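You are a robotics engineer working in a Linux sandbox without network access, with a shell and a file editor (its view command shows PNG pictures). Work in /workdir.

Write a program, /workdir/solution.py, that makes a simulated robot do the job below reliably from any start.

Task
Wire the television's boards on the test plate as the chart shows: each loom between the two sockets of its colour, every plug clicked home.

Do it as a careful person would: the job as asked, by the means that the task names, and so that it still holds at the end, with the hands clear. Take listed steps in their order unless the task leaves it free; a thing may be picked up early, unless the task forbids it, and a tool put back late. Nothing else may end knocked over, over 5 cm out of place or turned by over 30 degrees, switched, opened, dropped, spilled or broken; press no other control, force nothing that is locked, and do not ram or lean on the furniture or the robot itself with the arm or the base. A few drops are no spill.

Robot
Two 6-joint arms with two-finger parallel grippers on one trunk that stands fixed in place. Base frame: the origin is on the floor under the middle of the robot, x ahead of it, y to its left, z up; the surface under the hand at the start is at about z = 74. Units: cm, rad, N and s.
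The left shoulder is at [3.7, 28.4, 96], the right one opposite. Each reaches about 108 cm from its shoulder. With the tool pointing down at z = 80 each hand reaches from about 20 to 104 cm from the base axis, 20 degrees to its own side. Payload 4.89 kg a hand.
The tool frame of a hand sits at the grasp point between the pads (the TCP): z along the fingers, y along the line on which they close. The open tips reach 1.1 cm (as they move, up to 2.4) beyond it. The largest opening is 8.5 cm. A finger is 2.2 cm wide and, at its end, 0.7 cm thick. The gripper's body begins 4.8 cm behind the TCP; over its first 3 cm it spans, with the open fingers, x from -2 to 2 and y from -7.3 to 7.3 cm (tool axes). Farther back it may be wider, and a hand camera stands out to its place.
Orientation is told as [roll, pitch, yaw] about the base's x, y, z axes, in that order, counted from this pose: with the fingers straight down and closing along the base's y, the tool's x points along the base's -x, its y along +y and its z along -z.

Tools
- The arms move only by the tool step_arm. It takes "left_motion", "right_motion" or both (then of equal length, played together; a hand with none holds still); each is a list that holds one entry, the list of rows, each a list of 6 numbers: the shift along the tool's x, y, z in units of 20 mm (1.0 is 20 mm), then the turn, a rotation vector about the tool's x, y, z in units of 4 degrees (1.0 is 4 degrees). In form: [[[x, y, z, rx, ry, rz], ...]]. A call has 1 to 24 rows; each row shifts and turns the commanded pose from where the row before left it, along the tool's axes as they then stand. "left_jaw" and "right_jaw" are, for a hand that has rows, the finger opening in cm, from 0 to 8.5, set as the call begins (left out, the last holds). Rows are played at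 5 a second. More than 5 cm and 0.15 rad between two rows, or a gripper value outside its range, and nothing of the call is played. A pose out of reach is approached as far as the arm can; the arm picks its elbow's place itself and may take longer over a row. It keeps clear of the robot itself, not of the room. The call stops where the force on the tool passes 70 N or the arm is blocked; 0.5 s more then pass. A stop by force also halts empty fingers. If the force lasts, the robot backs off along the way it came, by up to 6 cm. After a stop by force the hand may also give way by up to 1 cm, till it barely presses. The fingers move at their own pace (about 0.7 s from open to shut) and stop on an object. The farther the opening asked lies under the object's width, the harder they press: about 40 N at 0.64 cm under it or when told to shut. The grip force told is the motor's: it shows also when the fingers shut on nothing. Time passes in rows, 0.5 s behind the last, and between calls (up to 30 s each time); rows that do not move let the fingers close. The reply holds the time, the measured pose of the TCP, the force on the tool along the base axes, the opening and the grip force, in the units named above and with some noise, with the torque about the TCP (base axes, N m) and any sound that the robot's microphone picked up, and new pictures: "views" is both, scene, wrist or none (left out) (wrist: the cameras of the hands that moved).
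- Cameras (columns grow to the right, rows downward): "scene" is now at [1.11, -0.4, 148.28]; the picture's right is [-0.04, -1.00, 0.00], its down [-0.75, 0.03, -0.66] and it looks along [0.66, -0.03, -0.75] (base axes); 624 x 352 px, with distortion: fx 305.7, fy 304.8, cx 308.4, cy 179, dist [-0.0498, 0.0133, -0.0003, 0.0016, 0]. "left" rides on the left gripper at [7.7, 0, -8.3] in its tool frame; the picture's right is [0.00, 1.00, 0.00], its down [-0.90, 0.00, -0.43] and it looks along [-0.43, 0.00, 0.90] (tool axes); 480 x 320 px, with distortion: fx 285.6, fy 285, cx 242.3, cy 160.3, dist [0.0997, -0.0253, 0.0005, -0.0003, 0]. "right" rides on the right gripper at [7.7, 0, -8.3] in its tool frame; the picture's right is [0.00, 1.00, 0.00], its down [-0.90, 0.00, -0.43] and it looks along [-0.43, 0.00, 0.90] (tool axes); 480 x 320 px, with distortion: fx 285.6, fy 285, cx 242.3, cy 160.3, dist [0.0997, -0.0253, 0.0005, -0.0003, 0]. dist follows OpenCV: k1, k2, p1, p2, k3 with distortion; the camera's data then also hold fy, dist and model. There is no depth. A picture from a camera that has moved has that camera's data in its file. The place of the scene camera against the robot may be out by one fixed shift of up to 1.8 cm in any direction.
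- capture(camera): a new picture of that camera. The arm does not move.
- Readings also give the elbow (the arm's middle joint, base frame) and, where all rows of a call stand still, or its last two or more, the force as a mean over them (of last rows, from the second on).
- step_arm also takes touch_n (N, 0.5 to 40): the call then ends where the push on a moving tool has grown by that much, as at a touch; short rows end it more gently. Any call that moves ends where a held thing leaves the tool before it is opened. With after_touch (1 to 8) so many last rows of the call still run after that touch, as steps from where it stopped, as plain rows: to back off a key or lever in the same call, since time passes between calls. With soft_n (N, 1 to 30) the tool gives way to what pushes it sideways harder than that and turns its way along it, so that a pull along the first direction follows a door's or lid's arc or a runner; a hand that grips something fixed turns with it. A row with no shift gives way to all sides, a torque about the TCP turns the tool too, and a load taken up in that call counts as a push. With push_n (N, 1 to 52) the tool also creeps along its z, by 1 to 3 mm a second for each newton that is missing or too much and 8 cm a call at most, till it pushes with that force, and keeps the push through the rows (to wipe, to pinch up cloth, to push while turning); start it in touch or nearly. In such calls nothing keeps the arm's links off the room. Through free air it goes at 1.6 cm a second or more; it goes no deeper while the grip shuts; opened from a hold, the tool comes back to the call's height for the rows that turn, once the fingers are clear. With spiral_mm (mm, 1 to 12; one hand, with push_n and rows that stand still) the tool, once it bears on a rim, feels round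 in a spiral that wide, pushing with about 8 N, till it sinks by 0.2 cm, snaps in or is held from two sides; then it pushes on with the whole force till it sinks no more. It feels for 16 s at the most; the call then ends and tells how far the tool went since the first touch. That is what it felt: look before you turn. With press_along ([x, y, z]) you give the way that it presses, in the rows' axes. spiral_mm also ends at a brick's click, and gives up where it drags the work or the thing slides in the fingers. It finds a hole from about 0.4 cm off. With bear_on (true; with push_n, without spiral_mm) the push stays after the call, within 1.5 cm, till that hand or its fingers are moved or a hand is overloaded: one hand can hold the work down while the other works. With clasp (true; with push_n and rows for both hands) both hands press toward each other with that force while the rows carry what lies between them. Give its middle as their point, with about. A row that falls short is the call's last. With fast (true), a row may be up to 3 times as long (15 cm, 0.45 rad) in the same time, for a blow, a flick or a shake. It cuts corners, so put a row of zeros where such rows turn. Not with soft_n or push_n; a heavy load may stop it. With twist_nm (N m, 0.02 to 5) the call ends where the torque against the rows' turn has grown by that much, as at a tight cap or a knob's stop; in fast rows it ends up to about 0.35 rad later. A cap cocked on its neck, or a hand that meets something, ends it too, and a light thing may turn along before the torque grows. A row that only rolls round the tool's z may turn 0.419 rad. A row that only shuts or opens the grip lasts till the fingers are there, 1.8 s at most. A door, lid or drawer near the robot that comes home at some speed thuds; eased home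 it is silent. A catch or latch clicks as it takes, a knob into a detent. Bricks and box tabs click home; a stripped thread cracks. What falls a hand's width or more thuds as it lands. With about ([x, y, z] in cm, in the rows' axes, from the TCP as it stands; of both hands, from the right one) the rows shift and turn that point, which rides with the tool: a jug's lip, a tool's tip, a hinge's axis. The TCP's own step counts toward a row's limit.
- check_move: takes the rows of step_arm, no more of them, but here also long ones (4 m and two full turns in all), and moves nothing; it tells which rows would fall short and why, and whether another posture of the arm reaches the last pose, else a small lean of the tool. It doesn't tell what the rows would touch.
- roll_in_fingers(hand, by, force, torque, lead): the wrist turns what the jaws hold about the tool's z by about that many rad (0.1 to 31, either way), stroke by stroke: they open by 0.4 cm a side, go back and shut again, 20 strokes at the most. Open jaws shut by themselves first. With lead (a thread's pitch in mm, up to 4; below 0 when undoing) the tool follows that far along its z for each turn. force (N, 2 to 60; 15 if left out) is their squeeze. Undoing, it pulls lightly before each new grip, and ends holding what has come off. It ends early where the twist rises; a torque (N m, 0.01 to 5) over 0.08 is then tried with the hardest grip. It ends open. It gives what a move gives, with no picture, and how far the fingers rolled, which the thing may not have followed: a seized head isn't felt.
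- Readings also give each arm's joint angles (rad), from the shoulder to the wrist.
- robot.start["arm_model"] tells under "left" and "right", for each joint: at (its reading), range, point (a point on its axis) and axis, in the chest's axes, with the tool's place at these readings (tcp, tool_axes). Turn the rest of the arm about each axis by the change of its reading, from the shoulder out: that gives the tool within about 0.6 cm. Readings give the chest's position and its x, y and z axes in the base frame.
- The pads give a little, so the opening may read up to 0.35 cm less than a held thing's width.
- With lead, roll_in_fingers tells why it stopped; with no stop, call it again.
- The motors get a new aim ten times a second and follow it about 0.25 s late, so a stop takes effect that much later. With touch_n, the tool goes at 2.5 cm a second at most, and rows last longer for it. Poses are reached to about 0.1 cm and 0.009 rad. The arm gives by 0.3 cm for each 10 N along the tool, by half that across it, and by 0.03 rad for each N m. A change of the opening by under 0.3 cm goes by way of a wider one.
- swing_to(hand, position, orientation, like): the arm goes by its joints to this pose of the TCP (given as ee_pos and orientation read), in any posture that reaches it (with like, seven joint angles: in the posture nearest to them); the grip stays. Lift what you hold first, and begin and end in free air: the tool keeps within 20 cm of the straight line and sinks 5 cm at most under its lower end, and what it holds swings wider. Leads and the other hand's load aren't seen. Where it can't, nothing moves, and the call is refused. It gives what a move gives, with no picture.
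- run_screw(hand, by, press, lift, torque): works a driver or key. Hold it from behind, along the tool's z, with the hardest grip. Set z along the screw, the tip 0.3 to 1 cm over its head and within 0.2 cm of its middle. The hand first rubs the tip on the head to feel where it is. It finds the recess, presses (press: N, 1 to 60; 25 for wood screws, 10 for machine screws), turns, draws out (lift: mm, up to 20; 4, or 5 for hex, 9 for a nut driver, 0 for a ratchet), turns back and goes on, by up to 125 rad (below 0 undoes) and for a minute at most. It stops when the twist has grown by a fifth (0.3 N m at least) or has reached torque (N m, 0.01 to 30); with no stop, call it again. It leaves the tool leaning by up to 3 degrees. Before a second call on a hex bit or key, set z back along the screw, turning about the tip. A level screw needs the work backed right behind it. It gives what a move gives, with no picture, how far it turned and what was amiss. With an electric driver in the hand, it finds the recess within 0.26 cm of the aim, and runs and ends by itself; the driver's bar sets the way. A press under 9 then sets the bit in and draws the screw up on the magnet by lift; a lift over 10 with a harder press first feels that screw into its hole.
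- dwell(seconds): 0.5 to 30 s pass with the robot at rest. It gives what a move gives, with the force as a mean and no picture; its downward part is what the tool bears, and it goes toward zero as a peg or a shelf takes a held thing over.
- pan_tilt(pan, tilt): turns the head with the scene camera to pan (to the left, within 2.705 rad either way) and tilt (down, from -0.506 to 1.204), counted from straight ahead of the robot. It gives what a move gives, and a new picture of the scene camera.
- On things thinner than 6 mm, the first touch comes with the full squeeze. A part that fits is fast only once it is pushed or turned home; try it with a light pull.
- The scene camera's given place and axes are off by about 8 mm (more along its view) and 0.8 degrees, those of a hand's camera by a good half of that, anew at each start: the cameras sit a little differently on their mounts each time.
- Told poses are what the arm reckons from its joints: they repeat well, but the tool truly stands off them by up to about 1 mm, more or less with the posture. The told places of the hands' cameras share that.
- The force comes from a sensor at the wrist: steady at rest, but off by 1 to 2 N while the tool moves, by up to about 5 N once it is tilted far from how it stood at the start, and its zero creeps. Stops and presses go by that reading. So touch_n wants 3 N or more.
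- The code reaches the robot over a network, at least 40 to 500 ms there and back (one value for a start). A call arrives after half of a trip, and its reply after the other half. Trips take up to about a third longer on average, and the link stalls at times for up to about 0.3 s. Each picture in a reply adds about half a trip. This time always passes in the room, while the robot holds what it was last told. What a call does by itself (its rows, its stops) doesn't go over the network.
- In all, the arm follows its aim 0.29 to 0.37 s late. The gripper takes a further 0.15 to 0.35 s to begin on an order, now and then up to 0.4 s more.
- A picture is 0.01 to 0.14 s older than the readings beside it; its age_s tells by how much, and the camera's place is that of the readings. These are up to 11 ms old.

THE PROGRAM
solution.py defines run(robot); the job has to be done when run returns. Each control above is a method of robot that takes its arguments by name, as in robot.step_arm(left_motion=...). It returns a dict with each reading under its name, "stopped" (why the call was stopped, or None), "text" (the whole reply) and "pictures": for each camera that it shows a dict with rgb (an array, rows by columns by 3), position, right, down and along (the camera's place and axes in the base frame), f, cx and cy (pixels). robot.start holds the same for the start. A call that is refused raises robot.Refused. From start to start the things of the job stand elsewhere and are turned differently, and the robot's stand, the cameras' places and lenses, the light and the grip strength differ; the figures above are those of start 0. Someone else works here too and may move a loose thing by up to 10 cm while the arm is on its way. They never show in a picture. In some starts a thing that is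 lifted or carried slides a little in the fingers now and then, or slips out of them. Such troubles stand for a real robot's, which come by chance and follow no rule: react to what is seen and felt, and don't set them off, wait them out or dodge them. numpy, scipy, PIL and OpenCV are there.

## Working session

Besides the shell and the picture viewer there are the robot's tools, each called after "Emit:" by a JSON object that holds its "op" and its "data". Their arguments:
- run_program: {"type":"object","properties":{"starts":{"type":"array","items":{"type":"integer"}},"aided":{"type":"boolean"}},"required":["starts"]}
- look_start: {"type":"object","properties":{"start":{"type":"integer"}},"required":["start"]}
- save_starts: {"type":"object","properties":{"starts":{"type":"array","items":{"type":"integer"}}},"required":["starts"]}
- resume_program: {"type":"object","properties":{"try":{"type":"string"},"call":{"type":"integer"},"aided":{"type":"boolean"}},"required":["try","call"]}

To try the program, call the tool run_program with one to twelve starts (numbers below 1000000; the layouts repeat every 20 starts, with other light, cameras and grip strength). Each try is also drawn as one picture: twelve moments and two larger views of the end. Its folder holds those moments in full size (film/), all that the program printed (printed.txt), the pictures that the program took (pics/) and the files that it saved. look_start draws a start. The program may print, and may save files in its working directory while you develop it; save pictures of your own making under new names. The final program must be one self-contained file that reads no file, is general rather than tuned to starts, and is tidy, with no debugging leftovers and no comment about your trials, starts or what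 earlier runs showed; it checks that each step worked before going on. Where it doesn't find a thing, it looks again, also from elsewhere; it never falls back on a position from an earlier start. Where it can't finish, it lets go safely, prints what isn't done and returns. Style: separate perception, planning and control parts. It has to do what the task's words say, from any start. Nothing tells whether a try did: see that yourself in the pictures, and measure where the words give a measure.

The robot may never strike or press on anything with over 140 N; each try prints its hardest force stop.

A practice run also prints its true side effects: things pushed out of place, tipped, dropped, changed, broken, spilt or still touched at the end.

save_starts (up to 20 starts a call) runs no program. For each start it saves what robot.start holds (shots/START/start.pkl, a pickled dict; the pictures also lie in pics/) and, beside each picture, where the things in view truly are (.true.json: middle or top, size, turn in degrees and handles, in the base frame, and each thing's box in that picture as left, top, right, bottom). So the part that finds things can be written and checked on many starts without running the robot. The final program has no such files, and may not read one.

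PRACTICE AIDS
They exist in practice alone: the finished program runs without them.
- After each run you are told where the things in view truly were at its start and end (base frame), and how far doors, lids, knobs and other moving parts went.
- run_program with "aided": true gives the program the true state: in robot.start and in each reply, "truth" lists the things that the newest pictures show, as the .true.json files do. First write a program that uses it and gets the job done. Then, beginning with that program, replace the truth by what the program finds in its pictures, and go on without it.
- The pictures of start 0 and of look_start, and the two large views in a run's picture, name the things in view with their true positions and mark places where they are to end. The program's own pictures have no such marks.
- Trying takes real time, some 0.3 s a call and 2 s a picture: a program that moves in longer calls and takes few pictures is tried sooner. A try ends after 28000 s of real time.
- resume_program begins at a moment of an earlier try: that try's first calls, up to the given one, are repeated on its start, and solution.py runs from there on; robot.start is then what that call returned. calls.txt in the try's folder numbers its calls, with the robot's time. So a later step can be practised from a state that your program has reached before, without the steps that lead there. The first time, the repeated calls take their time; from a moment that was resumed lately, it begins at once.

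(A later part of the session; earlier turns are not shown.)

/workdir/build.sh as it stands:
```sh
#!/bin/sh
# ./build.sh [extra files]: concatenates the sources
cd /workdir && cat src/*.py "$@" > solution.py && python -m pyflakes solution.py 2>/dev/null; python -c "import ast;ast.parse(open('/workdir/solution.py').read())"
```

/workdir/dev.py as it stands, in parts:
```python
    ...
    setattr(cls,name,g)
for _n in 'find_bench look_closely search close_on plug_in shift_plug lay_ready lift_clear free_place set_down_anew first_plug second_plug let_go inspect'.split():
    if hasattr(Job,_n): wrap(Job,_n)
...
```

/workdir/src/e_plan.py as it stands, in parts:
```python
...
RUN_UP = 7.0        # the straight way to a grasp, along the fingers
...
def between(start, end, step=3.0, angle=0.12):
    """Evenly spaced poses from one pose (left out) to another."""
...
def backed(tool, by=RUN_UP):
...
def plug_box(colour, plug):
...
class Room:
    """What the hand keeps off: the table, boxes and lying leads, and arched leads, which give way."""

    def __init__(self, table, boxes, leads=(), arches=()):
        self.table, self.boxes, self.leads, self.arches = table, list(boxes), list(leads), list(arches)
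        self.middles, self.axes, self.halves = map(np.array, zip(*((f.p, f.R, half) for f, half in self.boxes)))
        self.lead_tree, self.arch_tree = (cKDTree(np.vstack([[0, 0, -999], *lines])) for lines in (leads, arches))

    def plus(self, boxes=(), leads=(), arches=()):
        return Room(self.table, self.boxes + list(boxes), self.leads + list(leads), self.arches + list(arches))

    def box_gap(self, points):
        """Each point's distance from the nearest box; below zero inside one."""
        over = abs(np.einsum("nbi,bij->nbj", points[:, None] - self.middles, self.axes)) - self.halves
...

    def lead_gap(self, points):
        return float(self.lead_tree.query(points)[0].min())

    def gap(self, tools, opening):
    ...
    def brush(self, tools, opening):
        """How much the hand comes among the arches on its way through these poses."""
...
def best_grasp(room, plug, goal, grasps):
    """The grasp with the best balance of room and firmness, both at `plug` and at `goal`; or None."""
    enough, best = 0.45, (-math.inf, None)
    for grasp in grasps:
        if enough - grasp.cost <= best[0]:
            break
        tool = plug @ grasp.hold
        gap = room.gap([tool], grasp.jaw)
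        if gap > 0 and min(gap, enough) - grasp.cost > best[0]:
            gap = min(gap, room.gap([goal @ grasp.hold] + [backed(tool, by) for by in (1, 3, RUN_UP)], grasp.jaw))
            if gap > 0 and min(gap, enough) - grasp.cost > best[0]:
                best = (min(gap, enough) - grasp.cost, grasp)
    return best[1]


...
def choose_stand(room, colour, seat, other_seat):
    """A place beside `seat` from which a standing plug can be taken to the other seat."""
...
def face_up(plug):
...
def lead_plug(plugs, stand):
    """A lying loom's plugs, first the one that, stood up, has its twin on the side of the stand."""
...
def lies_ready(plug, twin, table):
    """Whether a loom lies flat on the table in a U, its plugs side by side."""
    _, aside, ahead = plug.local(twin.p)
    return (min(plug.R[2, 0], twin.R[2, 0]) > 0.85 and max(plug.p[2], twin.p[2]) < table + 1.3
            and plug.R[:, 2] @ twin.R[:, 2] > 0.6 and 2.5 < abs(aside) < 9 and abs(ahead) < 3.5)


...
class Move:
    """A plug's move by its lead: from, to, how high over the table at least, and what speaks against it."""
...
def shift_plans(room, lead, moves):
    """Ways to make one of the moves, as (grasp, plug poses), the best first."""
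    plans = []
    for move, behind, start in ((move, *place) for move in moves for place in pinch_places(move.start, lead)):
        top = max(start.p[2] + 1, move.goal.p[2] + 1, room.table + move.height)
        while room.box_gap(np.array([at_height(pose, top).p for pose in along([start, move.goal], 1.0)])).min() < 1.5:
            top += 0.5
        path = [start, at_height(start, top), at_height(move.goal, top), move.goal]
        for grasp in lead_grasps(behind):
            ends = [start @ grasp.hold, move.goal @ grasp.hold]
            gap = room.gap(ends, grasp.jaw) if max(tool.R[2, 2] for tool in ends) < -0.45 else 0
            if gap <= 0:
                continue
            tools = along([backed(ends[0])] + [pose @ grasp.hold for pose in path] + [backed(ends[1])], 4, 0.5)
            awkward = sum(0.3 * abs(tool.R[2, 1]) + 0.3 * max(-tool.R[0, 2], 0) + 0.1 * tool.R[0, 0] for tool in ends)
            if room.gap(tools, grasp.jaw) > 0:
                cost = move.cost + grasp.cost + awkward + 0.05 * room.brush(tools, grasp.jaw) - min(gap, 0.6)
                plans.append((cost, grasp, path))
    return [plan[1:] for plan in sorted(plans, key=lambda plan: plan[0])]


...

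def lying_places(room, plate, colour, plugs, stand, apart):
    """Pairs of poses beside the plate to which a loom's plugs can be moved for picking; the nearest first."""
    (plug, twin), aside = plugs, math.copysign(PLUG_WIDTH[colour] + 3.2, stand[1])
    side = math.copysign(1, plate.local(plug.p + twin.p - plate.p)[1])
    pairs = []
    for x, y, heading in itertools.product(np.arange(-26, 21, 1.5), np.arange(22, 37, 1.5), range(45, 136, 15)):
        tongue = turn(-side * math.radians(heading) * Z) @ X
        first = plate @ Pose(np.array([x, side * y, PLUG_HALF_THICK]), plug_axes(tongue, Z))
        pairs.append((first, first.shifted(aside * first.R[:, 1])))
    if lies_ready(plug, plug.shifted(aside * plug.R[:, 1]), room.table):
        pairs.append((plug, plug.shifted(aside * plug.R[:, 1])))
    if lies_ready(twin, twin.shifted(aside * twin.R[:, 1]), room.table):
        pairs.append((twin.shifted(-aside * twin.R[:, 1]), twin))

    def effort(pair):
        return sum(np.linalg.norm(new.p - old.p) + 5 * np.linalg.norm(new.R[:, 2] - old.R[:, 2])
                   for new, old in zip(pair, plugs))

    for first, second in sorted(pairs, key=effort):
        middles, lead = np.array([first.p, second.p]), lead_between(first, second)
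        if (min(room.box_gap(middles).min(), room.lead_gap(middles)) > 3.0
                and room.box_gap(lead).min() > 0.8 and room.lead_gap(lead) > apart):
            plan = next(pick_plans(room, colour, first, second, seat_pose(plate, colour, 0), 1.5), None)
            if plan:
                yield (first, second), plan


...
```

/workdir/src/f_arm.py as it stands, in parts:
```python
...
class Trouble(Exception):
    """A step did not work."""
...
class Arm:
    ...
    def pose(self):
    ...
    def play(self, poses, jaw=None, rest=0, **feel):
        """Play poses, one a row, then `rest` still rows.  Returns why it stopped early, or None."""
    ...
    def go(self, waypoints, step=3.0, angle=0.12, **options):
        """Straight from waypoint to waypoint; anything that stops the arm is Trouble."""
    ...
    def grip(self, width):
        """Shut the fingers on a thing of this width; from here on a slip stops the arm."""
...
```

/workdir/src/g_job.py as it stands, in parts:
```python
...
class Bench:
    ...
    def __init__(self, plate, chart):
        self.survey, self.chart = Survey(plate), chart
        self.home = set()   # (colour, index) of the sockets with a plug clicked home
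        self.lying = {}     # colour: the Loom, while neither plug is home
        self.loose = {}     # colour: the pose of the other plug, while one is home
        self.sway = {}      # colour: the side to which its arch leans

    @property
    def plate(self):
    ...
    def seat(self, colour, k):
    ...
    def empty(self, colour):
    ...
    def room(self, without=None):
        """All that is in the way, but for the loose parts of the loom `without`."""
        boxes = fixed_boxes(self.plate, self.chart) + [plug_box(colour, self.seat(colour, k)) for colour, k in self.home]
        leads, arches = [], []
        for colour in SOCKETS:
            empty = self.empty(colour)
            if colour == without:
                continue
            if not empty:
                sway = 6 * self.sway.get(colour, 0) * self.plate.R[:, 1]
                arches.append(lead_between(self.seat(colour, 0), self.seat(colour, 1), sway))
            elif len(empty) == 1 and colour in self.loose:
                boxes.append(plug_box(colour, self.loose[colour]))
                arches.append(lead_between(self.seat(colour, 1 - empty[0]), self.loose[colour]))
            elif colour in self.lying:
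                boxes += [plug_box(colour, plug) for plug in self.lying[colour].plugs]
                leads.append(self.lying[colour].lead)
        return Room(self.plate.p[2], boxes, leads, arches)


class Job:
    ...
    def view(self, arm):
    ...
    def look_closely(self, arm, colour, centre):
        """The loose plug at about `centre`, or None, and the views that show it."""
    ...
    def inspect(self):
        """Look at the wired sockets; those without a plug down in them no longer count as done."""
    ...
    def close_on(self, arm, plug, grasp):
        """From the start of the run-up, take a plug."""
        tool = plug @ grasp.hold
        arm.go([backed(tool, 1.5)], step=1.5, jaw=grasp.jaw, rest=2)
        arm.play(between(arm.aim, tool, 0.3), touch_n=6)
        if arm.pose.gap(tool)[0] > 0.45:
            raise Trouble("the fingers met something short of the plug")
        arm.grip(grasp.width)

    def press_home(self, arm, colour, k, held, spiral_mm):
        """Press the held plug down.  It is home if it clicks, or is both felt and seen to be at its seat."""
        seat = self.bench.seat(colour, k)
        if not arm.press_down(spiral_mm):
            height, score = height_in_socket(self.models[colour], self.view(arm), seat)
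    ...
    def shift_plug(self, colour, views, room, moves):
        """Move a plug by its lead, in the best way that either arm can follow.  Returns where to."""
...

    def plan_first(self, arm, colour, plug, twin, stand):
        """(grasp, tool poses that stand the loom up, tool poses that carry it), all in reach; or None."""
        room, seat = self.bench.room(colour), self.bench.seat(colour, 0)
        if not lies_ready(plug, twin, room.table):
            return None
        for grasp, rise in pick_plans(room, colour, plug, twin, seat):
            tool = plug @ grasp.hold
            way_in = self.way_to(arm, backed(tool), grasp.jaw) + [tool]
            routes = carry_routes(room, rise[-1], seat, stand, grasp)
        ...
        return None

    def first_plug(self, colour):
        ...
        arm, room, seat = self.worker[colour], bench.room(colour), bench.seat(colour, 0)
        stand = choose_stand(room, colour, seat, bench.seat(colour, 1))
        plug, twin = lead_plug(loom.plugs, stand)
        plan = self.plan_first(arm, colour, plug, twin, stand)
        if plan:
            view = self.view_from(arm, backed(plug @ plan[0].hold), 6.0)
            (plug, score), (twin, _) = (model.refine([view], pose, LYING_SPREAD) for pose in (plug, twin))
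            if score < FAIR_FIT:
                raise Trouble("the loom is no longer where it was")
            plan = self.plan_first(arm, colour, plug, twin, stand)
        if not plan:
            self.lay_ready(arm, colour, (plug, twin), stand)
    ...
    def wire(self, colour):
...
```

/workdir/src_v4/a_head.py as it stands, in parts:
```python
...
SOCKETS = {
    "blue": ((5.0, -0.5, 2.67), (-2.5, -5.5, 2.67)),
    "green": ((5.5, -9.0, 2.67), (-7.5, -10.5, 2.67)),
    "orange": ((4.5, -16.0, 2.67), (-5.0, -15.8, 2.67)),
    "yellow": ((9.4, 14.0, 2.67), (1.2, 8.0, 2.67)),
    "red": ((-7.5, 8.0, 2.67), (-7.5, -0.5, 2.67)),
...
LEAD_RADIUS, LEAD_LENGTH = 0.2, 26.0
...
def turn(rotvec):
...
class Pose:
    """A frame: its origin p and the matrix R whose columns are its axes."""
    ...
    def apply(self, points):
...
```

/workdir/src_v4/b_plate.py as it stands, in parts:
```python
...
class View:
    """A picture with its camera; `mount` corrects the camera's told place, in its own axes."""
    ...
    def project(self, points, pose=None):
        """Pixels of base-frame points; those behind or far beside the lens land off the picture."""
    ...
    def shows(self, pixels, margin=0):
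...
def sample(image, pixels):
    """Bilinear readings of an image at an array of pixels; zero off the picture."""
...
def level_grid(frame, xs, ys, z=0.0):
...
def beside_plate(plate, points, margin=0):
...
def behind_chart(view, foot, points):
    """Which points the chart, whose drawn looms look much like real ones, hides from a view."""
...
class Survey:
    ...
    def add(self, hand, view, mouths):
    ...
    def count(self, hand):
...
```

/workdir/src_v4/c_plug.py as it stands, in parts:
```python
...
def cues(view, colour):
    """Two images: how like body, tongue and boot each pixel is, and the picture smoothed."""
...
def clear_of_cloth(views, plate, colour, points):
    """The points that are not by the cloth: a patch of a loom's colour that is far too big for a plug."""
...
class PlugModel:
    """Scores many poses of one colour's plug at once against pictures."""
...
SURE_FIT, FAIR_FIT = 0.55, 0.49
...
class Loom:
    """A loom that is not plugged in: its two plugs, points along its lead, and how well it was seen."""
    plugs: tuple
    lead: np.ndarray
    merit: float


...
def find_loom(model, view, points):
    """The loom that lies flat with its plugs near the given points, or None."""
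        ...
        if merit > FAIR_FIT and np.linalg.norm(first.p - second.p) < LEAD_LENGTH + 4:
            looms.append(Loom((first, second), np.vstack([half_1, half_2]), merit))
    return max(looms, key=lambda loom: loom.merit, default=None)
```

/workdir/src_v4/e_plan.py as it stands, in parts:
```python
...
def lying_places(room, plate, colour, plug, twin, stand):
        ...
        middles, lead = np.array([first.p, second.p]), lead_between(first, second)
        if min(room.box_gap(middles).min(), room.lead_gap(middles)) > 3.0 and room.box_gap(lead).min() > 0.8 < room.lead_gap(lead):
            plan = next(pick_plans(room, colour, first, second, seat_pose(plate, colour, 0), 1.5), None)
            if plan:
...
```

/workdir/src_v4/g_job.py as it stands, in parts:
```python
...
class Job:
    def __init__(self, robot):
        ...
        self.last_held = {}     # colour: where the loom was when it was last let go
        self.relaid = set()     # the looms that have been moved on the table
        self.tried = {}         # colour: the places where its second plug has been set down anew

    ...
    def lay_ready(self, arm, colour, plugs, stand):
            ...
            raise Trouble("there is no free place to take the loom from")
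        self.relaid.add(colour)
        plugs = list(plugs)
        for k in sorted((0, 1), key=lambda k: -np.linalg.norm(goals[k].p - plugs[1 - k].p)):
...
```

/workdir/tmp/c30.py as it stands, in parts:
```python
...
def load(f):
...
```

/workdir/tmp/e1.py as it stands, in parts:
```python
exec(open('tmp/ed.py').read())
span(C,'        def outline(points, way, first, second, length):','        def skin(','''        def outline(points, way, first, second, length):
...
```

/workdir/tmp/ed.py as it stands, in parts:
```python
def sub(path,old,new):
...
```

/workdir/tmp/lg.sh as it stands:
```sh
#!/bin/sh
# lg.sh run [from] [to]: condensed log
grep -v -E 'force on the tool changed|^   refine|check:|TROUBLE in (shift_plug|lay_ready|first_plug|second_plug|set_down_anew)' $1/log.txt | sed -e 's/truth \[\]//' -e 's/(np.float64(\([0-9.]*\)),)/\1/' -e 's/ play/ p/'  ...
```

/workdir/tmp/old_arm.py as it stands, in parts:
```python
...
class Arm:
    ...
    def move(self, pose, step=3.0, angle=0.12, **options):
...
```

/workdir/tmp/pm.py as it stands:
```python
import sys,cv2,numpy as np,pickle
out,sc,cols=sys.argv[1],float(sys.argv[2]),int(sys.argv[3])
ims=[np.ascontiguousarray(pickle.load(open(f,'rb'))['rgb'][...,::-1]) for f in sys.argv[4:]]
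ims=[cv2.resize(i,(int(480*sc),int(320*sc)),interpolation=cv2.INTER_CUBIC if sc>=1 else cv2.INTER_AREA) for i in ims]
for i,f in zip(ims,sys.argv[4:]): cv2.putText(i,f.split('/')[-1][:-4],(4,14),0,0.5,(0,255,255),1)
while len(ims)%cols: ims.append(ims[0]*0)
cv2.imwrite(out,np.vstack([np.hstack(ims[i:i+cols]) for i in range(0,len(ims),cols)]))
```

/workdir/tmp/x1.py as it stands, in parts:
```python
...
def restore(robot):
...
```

```bash
cd /workdir && cp src_v4/e_plan.py src_v4/g_job.py src/ && python3 - <<'E'
exec(open('tmp/ed.py').read())
sub('dev.py',"lay_ready lift_clear free_place","lay_ready untangle")
# perception
sub(C,'''    """A loom that is not plugged in: its two plugs, points along its lead, and how well it was seen."""
    plugs: tuple
    lead: np.ndarray
    merit: float
''','''    """A loom that is not plugged in: its plugs, points along its lead, how well it was seen, and in which view."""
    plugs: tuple
    lead: np.ndarray
    merit: float
    view: View = None
''')
sub(C,"np.vstack([half_1, half_2]), merit))","np.vstack([half_1[:-1], half_2[-2::-1]]), merit, view))")
open(C,'a').write('''

def crossings(line, other):
    """Pairs of steps at which two lines of points on the table cross, in their order along the first."""
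    def astride(a, b):
        side = np.cross(np.diff(a, axis=0)[:, None], b - a[:-1, None])[..., 2]
        return side[:, :-1] * side[:, 1:] < 0

    return np.argwhere(astride(line, other) & astride(other, line).T)


def overlaps(view, leads):
    """For two colours' leads: the steps of the first at which they cross, and whether it lies on top there."""
    def unbroken(colour, step):
        piece = leads[colour][max(step - 1, 0):step + 3]
        points = np.vstack([np.linspace(a, b, 6) for a, b in zip(piece, piece[1:])])
        return sample(cv2.dilate(cues(view, colour)[0][..., 0], np.ones((3, 3))), view.project(points)).min()

    first, second = leads
    return [(k, unbroken(first, k) > unbroken(second, n)) for k, n in crossings(*leads.values())]
''')
# planning
sub(P,'''    """What the hand keeps off: the table, boxes and lying leads, and arched leads, which give way."""

    def __init__(self, table, boxes, leads=(), arches=()):
        self.table, self.boxes, self.leads, self.arches = table, list(boxes), list(leads), list(arches)
''','''    """What the hand keeps off: the table, boxes, lying leads, arched leads (which give way) and failed grasps."""

    def __init__(self, table, boxes, leads, arches, misses):
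        self.table, self.boxes, self.leads, self.arches, self.misses = table, boxes, leads, arches, misses
''')
sub(P,'''        return Room(self.table, self.boxes + list(boxes), self.leads + list(leads), self.arches + list(arches))
''','''        return Room(self.table, [*self.boxes, *boxes], [*self.leads, *leads], [*self.arches, *arches], self.misses)

    def misgiving(self, tool):
        """About 0.75 for each grasp like this that has failed, less for one from another side or a little away."""
        gaps = (backed(tool, -2).gap(backed(miss, -2)) for miss in self.misses)
        return sum(math.exp(-distance ** 2) * (0.25 + 0.5 * math.exp(-4 * angle ** 2)) for distance, angle in gaps)
''')
sub(P,'''        gap = room.gap([tool], grasp.jaw)
        if gap > 0 and min(gap, enough) - grasp.cost > best[0]:
            gap = min(gap, room.gap([goal @ grasp.hold] + [backed(tool, by) for by in (1, 3, RUN_UP)], grasp.jaw))
            if gap > 0 and min(gap, enough) - grasp.cost > best[0]:
                best = (min(gap, enough) - grasp.cost, grasp)
''','''        gap, cost = room.gap([tool], grasp.jaw), grasp.cost + room.misgiving(tool)
        if gap > 0 and cost < grasp.cost + 1 and min(gap, enough) - cost > best[0]:
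            gap = min(gap, room.gap([goal @ grasp.hold] + [backed(tool, by) for by in (1, 3, RUN_UP)], grasp.jaw))
            if gap > 0 and min(gap, enough) - cost > best[0]:
                best = (min(gap, enough) - cost, grasp)
''')
sub(P,'''                cost = move.cost + grasp.cost + awkward + 0.05 * room.brush(tools, grasp.jaw) - min(gap, 0.6)
                plans.append((cost, grasp, path))
''','''                hindrance = room.misgiving(ends[0]) + 0.05 * room.brush(tools, grasp.jaw) - min(gap, 0.6)
                plans.append((move.cost + grasp.cost + awkward + hindrance, grasp, path))
''')
sub(P,'''def lying_places(''','''def unhooking_moves(room, plug, pivot, other_lead):
    """Moves that swing a lying plug about a point of its lead to the other side of another lead."""
    moves = []
    for spin in turn(np.outer(np.radians(np.arange(-70, 71, 4)), Z)):
        goal = Pose(pivot + spin @ (plug.p - pivot), spin @ plug.R)
        if len(crossings(np.array([plug.p, goal.p]), other_lead)) == 1:
            moves.append(Move(plug, goal, 2.0, -room.lead_gap(goal.p[None])))
    return sorted(moves, key=lambda move: move.cost)[:4]


def lying_places(''')
sub(P,'''    return (min(plug.R[2, 0], twin.R[2, 0]) > 0.85 and max(plug.p[2], twin.p[2]) < table + 1.3
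''','''    return (min(plug.R[2, 0], twin.R[2, 0]) > 0.7 and max(plug.p[2], twin.p[2]) < table + 1.5
''')
sub(P,'''    """Whether a loom lies flat on the table in a U, its plugs side by side."""''','''    """Whether a loom lies on the table in a U, its plugs fairly flat and side by side."""''')
sub(P,'''        if min(room.box_gap(middles).min(), room.lead_gap(middles)) > 3.0 and room.box_gap(lead).min() > 0.8 < room.lead_gap(lead):
''','''        if min(room.table_gap(middles) - 3.0, room.table_gap(lead) - 0.8) > 0:
''')
sub(P,'''    def lead_gap(self, points):
        return float(self.lead_tree.query(points)[0].min())
''','''    def table_gap(self, points):
        """The least distance of these points from the boxes and the lying leads."""
        return float(min(self.box_gap(points).min(), self.lead_tree.query(points)[0].min()))
''')
sub(P,"-room.lead_gap(goal.p[None])","-room.table_gap(goal.apply([-Z, Z]))")
# job
sub(J,'''        self.sway = {}      # colour: the side to which its arch leans
''','''        self.sway = {}      # colour: the side to which its arch leans
        self.misses = []    # the tool poses of grasps that have failed
''')
sub(J,"boxes, leads, arches)\n","boxes, leads, arches, self.misses)\n")
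sub(J,"        self.relaid = set()     # the looms that have been moved on the table\n","        self.untangled = []     # the looms, once for each step that was taken to free them\n")
sub(J,"        self.relaid.add(colour)\n","")
sub(J,'''        tool = plug @ grasp.hold
        arm.go([backed(tool, 1.5)], step=1.5, jaw=grasp.jaw, rest=2)
        arm.play(between(arm.aim, tool, 0.3), touch_n=6)
        if arm.pose.gap(tool)[0] > 0.45:
            raise Trouble("the fingers met something short of the plug")
        arm.grip(grasp.width)
''','''        tool = plug @ grasp.hold
        try:
            arm.go([backed(tool, 1.5)], step=1.5, jaw=grasp.jaw, rest=2)
            arm.play(between(arm.aim, tool, 0.3), touch_n=6)
            if arm.pose.gap(tool)[0] > 0.45:
                raise Trouble("the fingers met something short of the plug")
            arm.grip(grasp.width)
        except Trouble:
            self.bench.misses.append(tool)
            raise
''')
sub(J,'''    def plan_first(''','''    def untangle(self, arm, colour):
        """If another lead lies over this loom's, unhook the two or else wire the other first.  Returns whether so."""
        bench, loom = self.bench, self.bench.lying[colour]
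        for other in (other for other in bench.lying if other != colour and len(bench.empty(other)) == 2):
            other_lead = bench.lying[other].lead
            found = overlaps(loom.view, {colour: loom.lead, other: other_lead}) if loom.view else []
            under = [k for k, on_top in found if not on_top]
            if not under or self.untangled.count(colour) == 3:
                continue
            self.untangled.append(colour)
            end = 0 if found[0][1] else -1
            if found[end][1]:
                plug, views = self.look_closely(arm, colour, loom.plugs[end].p)
                room = bench.room(colour).plus([plug_box(colour, loom.plugs[~end])])
                moves = plug and unhooking_moves(room, face_up(plug), loom.lead[under[end]], other_lead)
                if moves:
                    self.shift_plug(colour, views, room, moves)
            else:
                self.wire(other)
            return True
        return False

    def plan_first(''')
sub(J,'''        stand = choose_stand(room, colour, seat, bench.seat(colour, 1))
        plug, twin = lead_plug(loom.plugs, stand)
        tangled = colour not in self.relaid and room.lead_gap(loom.lead) < 2 * LEAD_RADIUS
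        plan = None if tangled else self.plan_first(arm, colour, plug, twin, stand)
''','''        if self.untangle(arm, colour):
            return
        stand = choose_stand(room, colour, seat, bench.seat(colour, 1))
        plug, twin = lead_plug(loom.plugs, stand)
        plan = self.plan_first(arm, colour, plug, twin, stand)
''')
sub(J,'''            if score < FAIR_FIT:
                raise Trouble("the loom is no longer where it was")
            plan = self.plan_first(arm, colour, plug, twin, stand)
''','''            plug = plug if score > FAIR_FIT else self.look_closely(arm, colour, plug.p)[0]
            if not plug:
                raise Trouble("the loom is no longer where it was")
            plug = face_up(plug)
            plan = self.plan_first(arm, colour, plug, twin, stand)
''')
E
grep -n "lead_gap" src/*.py
cat > tmp/c40.py <<'E'
exec(open('tmp/c30.py').read())
import sys,glob
for f in sys.argv[1:]:
    q,b=load(f); view=View(q,b.survey.mount[q['cam']]); side=1 if q['cam']=='left' else -1
    target=b.plate.apply([-4,28*side,0.5])
    points = level_grid(Pose(target, b.plate.R), np.arange(-32, 32, 0.3), np.arange(-24, 24, 0.3))
    points = points[view.shows(view.project(points), 8) & beside_plate(b.plate, points)]
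    points = points[~behind_chart(view, b.plate @ b.chart, points)]
    L={c:find_loom(PlugModel(c),view,clear_of_cloth([view],b.plate,c,points)) for c in SOCKETS if (SOCKETS[c][0][1]>0)==(side>0) and len(b.empty(c))==2}
    L={c:l for c,l in L.items() if l}
    print(f,list(L),{(a,c):o for a,c in itertools.permutations(L,2) if (o:=[(int(k),bool(t)) for k,t in overlaps(view,{a:L[a].lead,c:L[c].lead})])})
E
python3 tmp/c40.py runs/041_start38/p023_look_over.pkl runs/041_start38/p057_look_over.pkl runs/055_start38/p044_look_over.pkl runs/057_start38/p023_look_over.pkl
```

```text
runs/041_start38/p023_look_over.pkl ['blue', 'green', 'orange'] {('blue', 'green'): [(29, False), (34, True)], ('green', 'blue'): [(21, True), (26, False)]}
runs/041_start38/p057_look_over.pkl ['blue', 'green', 'orange'] {('blue', 'green'): [(30, False), (35, True)], ('green', 'blue'): [(21, True), (25, False)]}
runs/055_start38/p044_look_over.pkl ['blue', 'green', 'orange'] {('blue', 'green'): [(8, True), (11, True), (35, True), (40, True)], ('green', 'blue'): [(8, False), (16, False), (21, False), (34, False)]}
runs/057_start38/p023_look_over.pkl ['blue', 'green', 'orange'] {('blue', 'green'): [(13, True)], ('green', 'blue'): [(21, False)]}
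```

```bash
cd /workdir && (ls runs/0{36,38,41,54}_*/p*look_over.pkl | grep -v start38 | xargs -P 3 -n 10 python3 tmp/c40.py > tmp/c40.txt 2>&1 &) ; python3 tmp/mk.py runs/041_start38/p023_look_over.pkl <<'E'
def _run(robot):
    job,b=restore(robot)
    job.wire('blue')
    job.wire('green')
    job.wire('orange')
    job.inspect()
E
./build.sh dev.py tmp/x1.py; nproc
```

```text
2
```

Emit:
{"op": "resume_program", "data": {"try": "041_start38", "call": 20, "aided": true}}

```text
start 38: the program ran to its end; ended at 521 s after 234 calls; force stops 0; side effects: none; picture: runs/058_start38/film.png
truly, at the start (base frame, cm): red loom middle [57.3, 38.0, 74.3]; red plug middle [53.5, 30.3, 74.5], turned 65.0 degrees; red plug middle [57.2, 29.8, 74.5], turned -58.0 degrees; yellow loom middle [67.6, 36.1, 74.3]; yellow plug middle [69.6, 28.2, 74.5], turned -79.0 degrees; yellow plug middle [74.0, 29.7, 74.5], turned 129.0 degrees; blue loom middle [70.5, -32.4, 74.4]; blue plug middle [70.1, -23.9, 74.6], turned 76.0 degrees; blue plug middle [73.0, -24.5, 74.5], turned 76.0 degrees; green loom middle [64.8, -28.6, 74.5]; green plug middle [58.0, -22.9, 74.5], turned 54.0 degrees; green plug middle [62.1, -20.8, 74.5], turned 34.0 degrees; orange loom middle [84.1, -26.7, 74.3]; orange plug middle [78.0, -20.7, 74.5], turned 41.0 degrees; orange plug middle [81.9, -18.4, 74.5], turned -86.0 degrees; wiring chart middle [94.7, 6.8, 87.3], turned -90.0 degrees
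truly, at the end (base frame, cm): red loom middle [57.3, 38.0, 74.3]; red plug middle [53.5, 30.3, 74.5], turned 65.0 degrees; red plug middle [57.2, 29.8, 74.5], turned -58.0 degrees; yellow loom middle [67.6, 36.1, 74.3]; yellow plug middle [69.6, 28.2, 74.5], turned -79.0 degrees; yellow plug middle [74.0, 29.7, 74.5], turned 129.0 degrees; blue loom middle [69.2, 3.1, 84.5]; blue plug middle [73.5, 3.5, 77.3], turned 179.0 degrees; blue plug middle [66.0, -1.5, 77.2], turned -179.0 degrees; green loom middle [67.9, -7.2, 84.7]; green plug middle [61.0, -6.5, 77.2], turned 180.0 degrees; green plug middle [74.0, -5.0, 77.2], turned 179.0 degrees; orange loom middle [68.5, -13.6, 84.8]; orange plug middle [63.5, -11.8, 77.2], turned 179.0 degrees; orange plug middle [73.0, -12.0, 77.2], turned 179.0 degrees; wiring chart middle [94.7, 6.8, 87.3], turned -90.0 degrees
```

```bash
cd /workdir; W=150 sh tmp/lg.sh runs/058_start38 1 70 | grep -v truth; grep -c . tmp/c40.txt; grep -v '{}$' tmp/c40.txt | head; python3 tmp/pm.py tmp/m.png 1.2 3 $(ls runs/058_start38/p*look_over.pkl | head -6)
```

```text
[0] first_plug blue
[3] untangle right blue
[3] look_closely right blue [69.96 -23.76 74.54]
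   look_closely -> [P([1.66 -27.96 0.52] a[0.26 0.96 -0.10] n[-0.03 -0.10 -1.00]) [. .]]
[9] shift_plug 4
[11] close_on right P([1.66 -27.96 0.52] a[0.26 0.96 -0.10] n[0.03 0.10 1.00]) G(slant0 at[-0.65 0 -2.75] p0.55 c0.51)
   opening 0.27 off [0.10 -0.04 0.02]
   shift_plug -> P([-6.36 -29.43 0.52] a[-0.57 0.82 -0.10] n[-0.06 0.08 1.00])
   untangle -> True
[19] first_plug blue
[22] untangle right blue
[22] first_plug green
[25] untangle right green
   untangle -> False
   plan_first P([-6.58 -24.77 0.50] a[-0.50 0.87 0] n[0 0 1.00]) twin [0 -4.66 0.14] (0, -13.2) swing 0 top 23
   plan_first P([-6.46 -24.86 0.50] a[-0.51 0.86 0] n[0 0 1.00]) twin [0 -4.61 0.19] (0, -13.2) swing 0 top 23
[31] close_on right P([-6.46 -24.86 0.50] a[-0.51 0.86 0] n[0 0 1.00]) G(slant55 at[0.48 0 0.10] p0.65 c0.16)
   opening 1.48 off [0.10 -0.10 -0.03]
   hang [-0.01 -5.20 -12.40] [[5.51 -18.36 19.06] y180 t1, [5.49 -23.56 6.66] y179 t14]
[39] plug_in right green 0 G(slant55 at[0.48 0 0.10] p0.65 c0.16)
   press (4,) True went [-0.14 0.18 -0.92] force [0.90 -0.20 -0.20] opening 1.48
[45] second_plug green
[45] look_closely right green [74.00 -18.14 75.39]
   look_closely -> [P([5.60 -21.95 1.48] a[-0.01 -0.44 -0.90] n[1.00 -0.09 0.04]) [. .]]
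[55] close_on right P([5.61 -21.95 1.48] a[0.01 -0.44 -0.90] n[-1.00 0.06 -0.04]) G(slant70 at[0.25 0 -0.11] p0.35 c0.32)
   opening 1.52 off [0.04 -0.02 -0.07]
[59] plug_in right green 1 G(slant70 at[0.25 0 -0.11] p0.35 c0.32)
   press (4,) True went [-0.11 0.09 -0.83] force [1.50 -0.80 1.00] opening 1.48
   way_out 2 [-4.89 0.09 3.16] tool z [0.37 -0.02 -0.93]
   untangle -> True
[66] first_plug blue
[69] untangle right blue
   untangle -> False
   plan_first P([-6.40 -29.41 0.50] a[-0.51 0.86 0] n[0 0 1.00]) twin [0 9.89 -4.67] (0.7, 8.3) None
[69] lay_ready right blue [P([-6.40 -29.41 0.50] a[-0.51 0.86 0] n[0 0 1.00]) P([4.49 -28.40 0.50] a[0.08 1.00 0] n[0 0 1.00])] [0.70 8.30]
[70] look_closely right blue [62.12 -25.38 74.54]
   look_closely -> [P([-6.24 -29.45 0.50] a[-0.52 0.85 0] n[0 0 1.00]) [. .]]
[76] shift_plug 2
[78] close_on right P([-6.24 -29.45 0.50] a[-0.52 0.85 0] n[0 0 1.00]) G(slant0 at[-0.40 0 -2.75] p0.55 c0.61)
   opening 0.31 off [0.02 0 -0.04]
   shift_plug -> P([-5.00 -29.50 0.50] a[0 1.00 0] n[0 0 1.00])
[86] look_closely right blue [73.00 -24.35 74.54]
   look_closely -> [P([4.55 -28.51 0.50] a[0.24 0.97 0] n[0 0 1.00]) [. .]]
[92] shift_plug 2
[94] close_on right P([4.55 -28.51 0.50] a[0.24 0.97 0] n[0 0 1.00]) G(slant0 at[-0.40 0 -2.75] p0.55 c0.61)
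   opening 0.31 off [0.03 -0.01 -0.07]
   shift_plug -> P([1.00 -29.50 0.50] a[0 1.00 0] n[0 0 1.00])
[102] first_plug blue
[105] untangle right blue
   untangle -> False
   plan_first P([-5.22 -29.23 0.50] a[-0.16 0.99 0] n[0 0 1.00]) twin [0 6.01 -1.14] (0.7, 8.3) swing 0 top 34
   plan_first P([-5.09 -29.28 0.50] a[-0.17 0.99 0] n[0 0 1.00]) twin [0 5.99 -1.17] (0.7, 8.3) swing 0 top 34
[111] close_on right P([-5.09 -29.28 0.50] a[-0.17 0.99 0] n[0 0 1.00]) G(slant55 at[0.40 0 0.04] p0.65 c0.12)
   opening 2.81 off [-0.02 0.03 0.04]
   hang [0.51 4.90 -13.60] [[5.76 3.84 19.26] y180 t1, [6.28 8.74 5.66] y175 t14]
[119] plug_in right blue 0 G(slant55 at[0.40 0 0.04] p0.65 c0.12)
   press (4,) True went [-0.07 0.07 -0.92] force [1.10 -0.80 0.40] opening 2.81
[125] second_plug blue
[125] look_closely right blue [74.12 11.86 75.99]
   look_closely -> [P([5.95 5.14 2.06] a[0.13 -0.12 -0.98] n[-0.99 0.05 -0.14]) [. .]]
120
```

View /workdir/tmp/m.png

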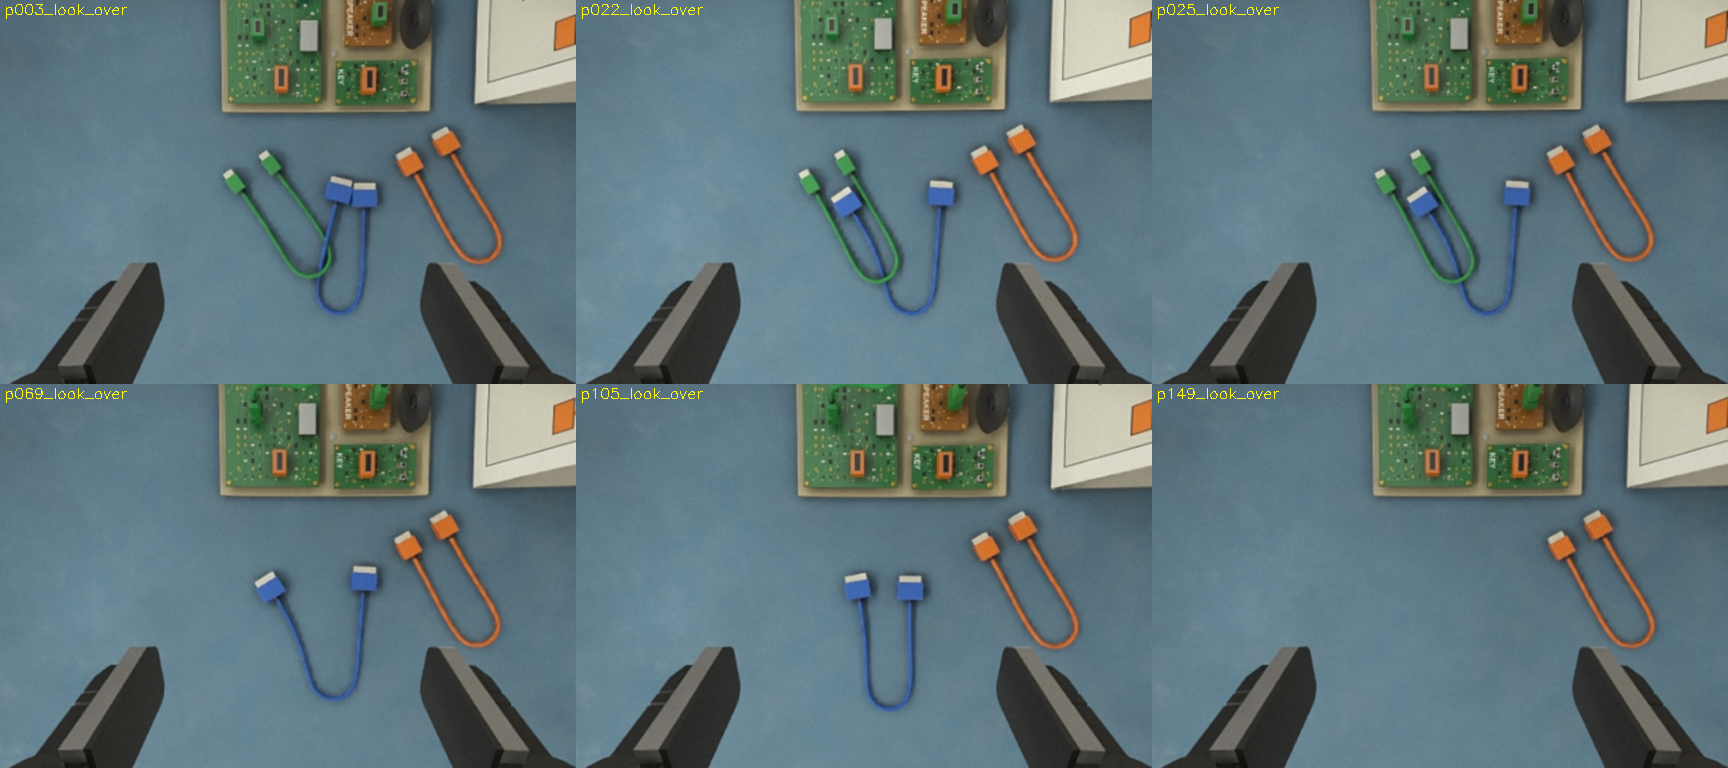

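```bash
cd /workdir && W=150 sh tmp/lg.sh runs/058_start38 78 110 | grep -v truth | tail -22; rm -rf src_v5 && cp -r src src_v5 && ./build.sh dev.py
```

```text
   look_closely -> [P([9.45 -24.68 0.50] a[-0.50 0.87 0] n[0 0 1.00]) [. .]]
[156] shift_plug 2
[158] close_on right P([9.45 -24.68 0.50] a[-0.50 0.87 0] n[0 0 1.00]) G(slant0 at[-0.40 0 -2.75] p0.55 c0.61)
   opening 0.31 off [0.04 0 -0.07]
   shift_plug -> P([7.88 -23.37 0.50] a[-0.26 0.97 0] n[0 0 1.00])
[166] look_closely right orange [81.82 -18.27 74.54]
   look_closely -> [P([13.38 -22.21 0.50] a[-0.29 0.96 0] n[0 0 1.00]) [. .]]
[172] shift_plug 2
[174] close_on right P([13.38 -22.21 0.50] a[-0.29 0.96 0] n[0 0 1.00]) G(slant0 at[-0.40 0 -2.75] p0.55 c0.61)
   opening 0.31 off [0.09 -0.02 -0.07]
   shift_plug -> P([13.00 -22.00 0.50] a[-0.26 0.97 0] n[0 0 1.00])
[182] first_plug orange
[185] untangle right orange
   untangle -> False
   plan_first P([12.96 -21.83 0.50] a[-0.24 0.97 0] n[0 0 1.00]) twin [0 -5.41 -0.16] (0, -8.8) swing 0 top 23
   plan_first P([13.06 -21.89 0.50] a[-0.24 0.97 0] n[0 0 1.00]) twin [0 -5.45 -0.16] (0, -8.8) swing 0 top 23
[191] close_on right P([13.06 -21.89 0.50] a[-0.24 0.97 0] n[0 0 1.00]) G(slant55 at[0.40 0 0.04] p0.65 c0.12)
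   opening 2.07 off [0.15 -0.31 0.04]
   hang [0.19 -5.10 -12.50] [[4.50 -20.96 18.86] y180 t0, [4.69 -26.06 6.36] y180 t14]
[199] plug_in right orange 0 G(slant55 at[0.40 0 0.04] p0.65 c0.12)
   press (4,) True went [-0.16 0.10 -1.00] force [0.50 -0.10 0.10] opening 2.07
   way_out 3 [-2.31 -7.98 0.61] tool z [0.61 0 -0.79]
```

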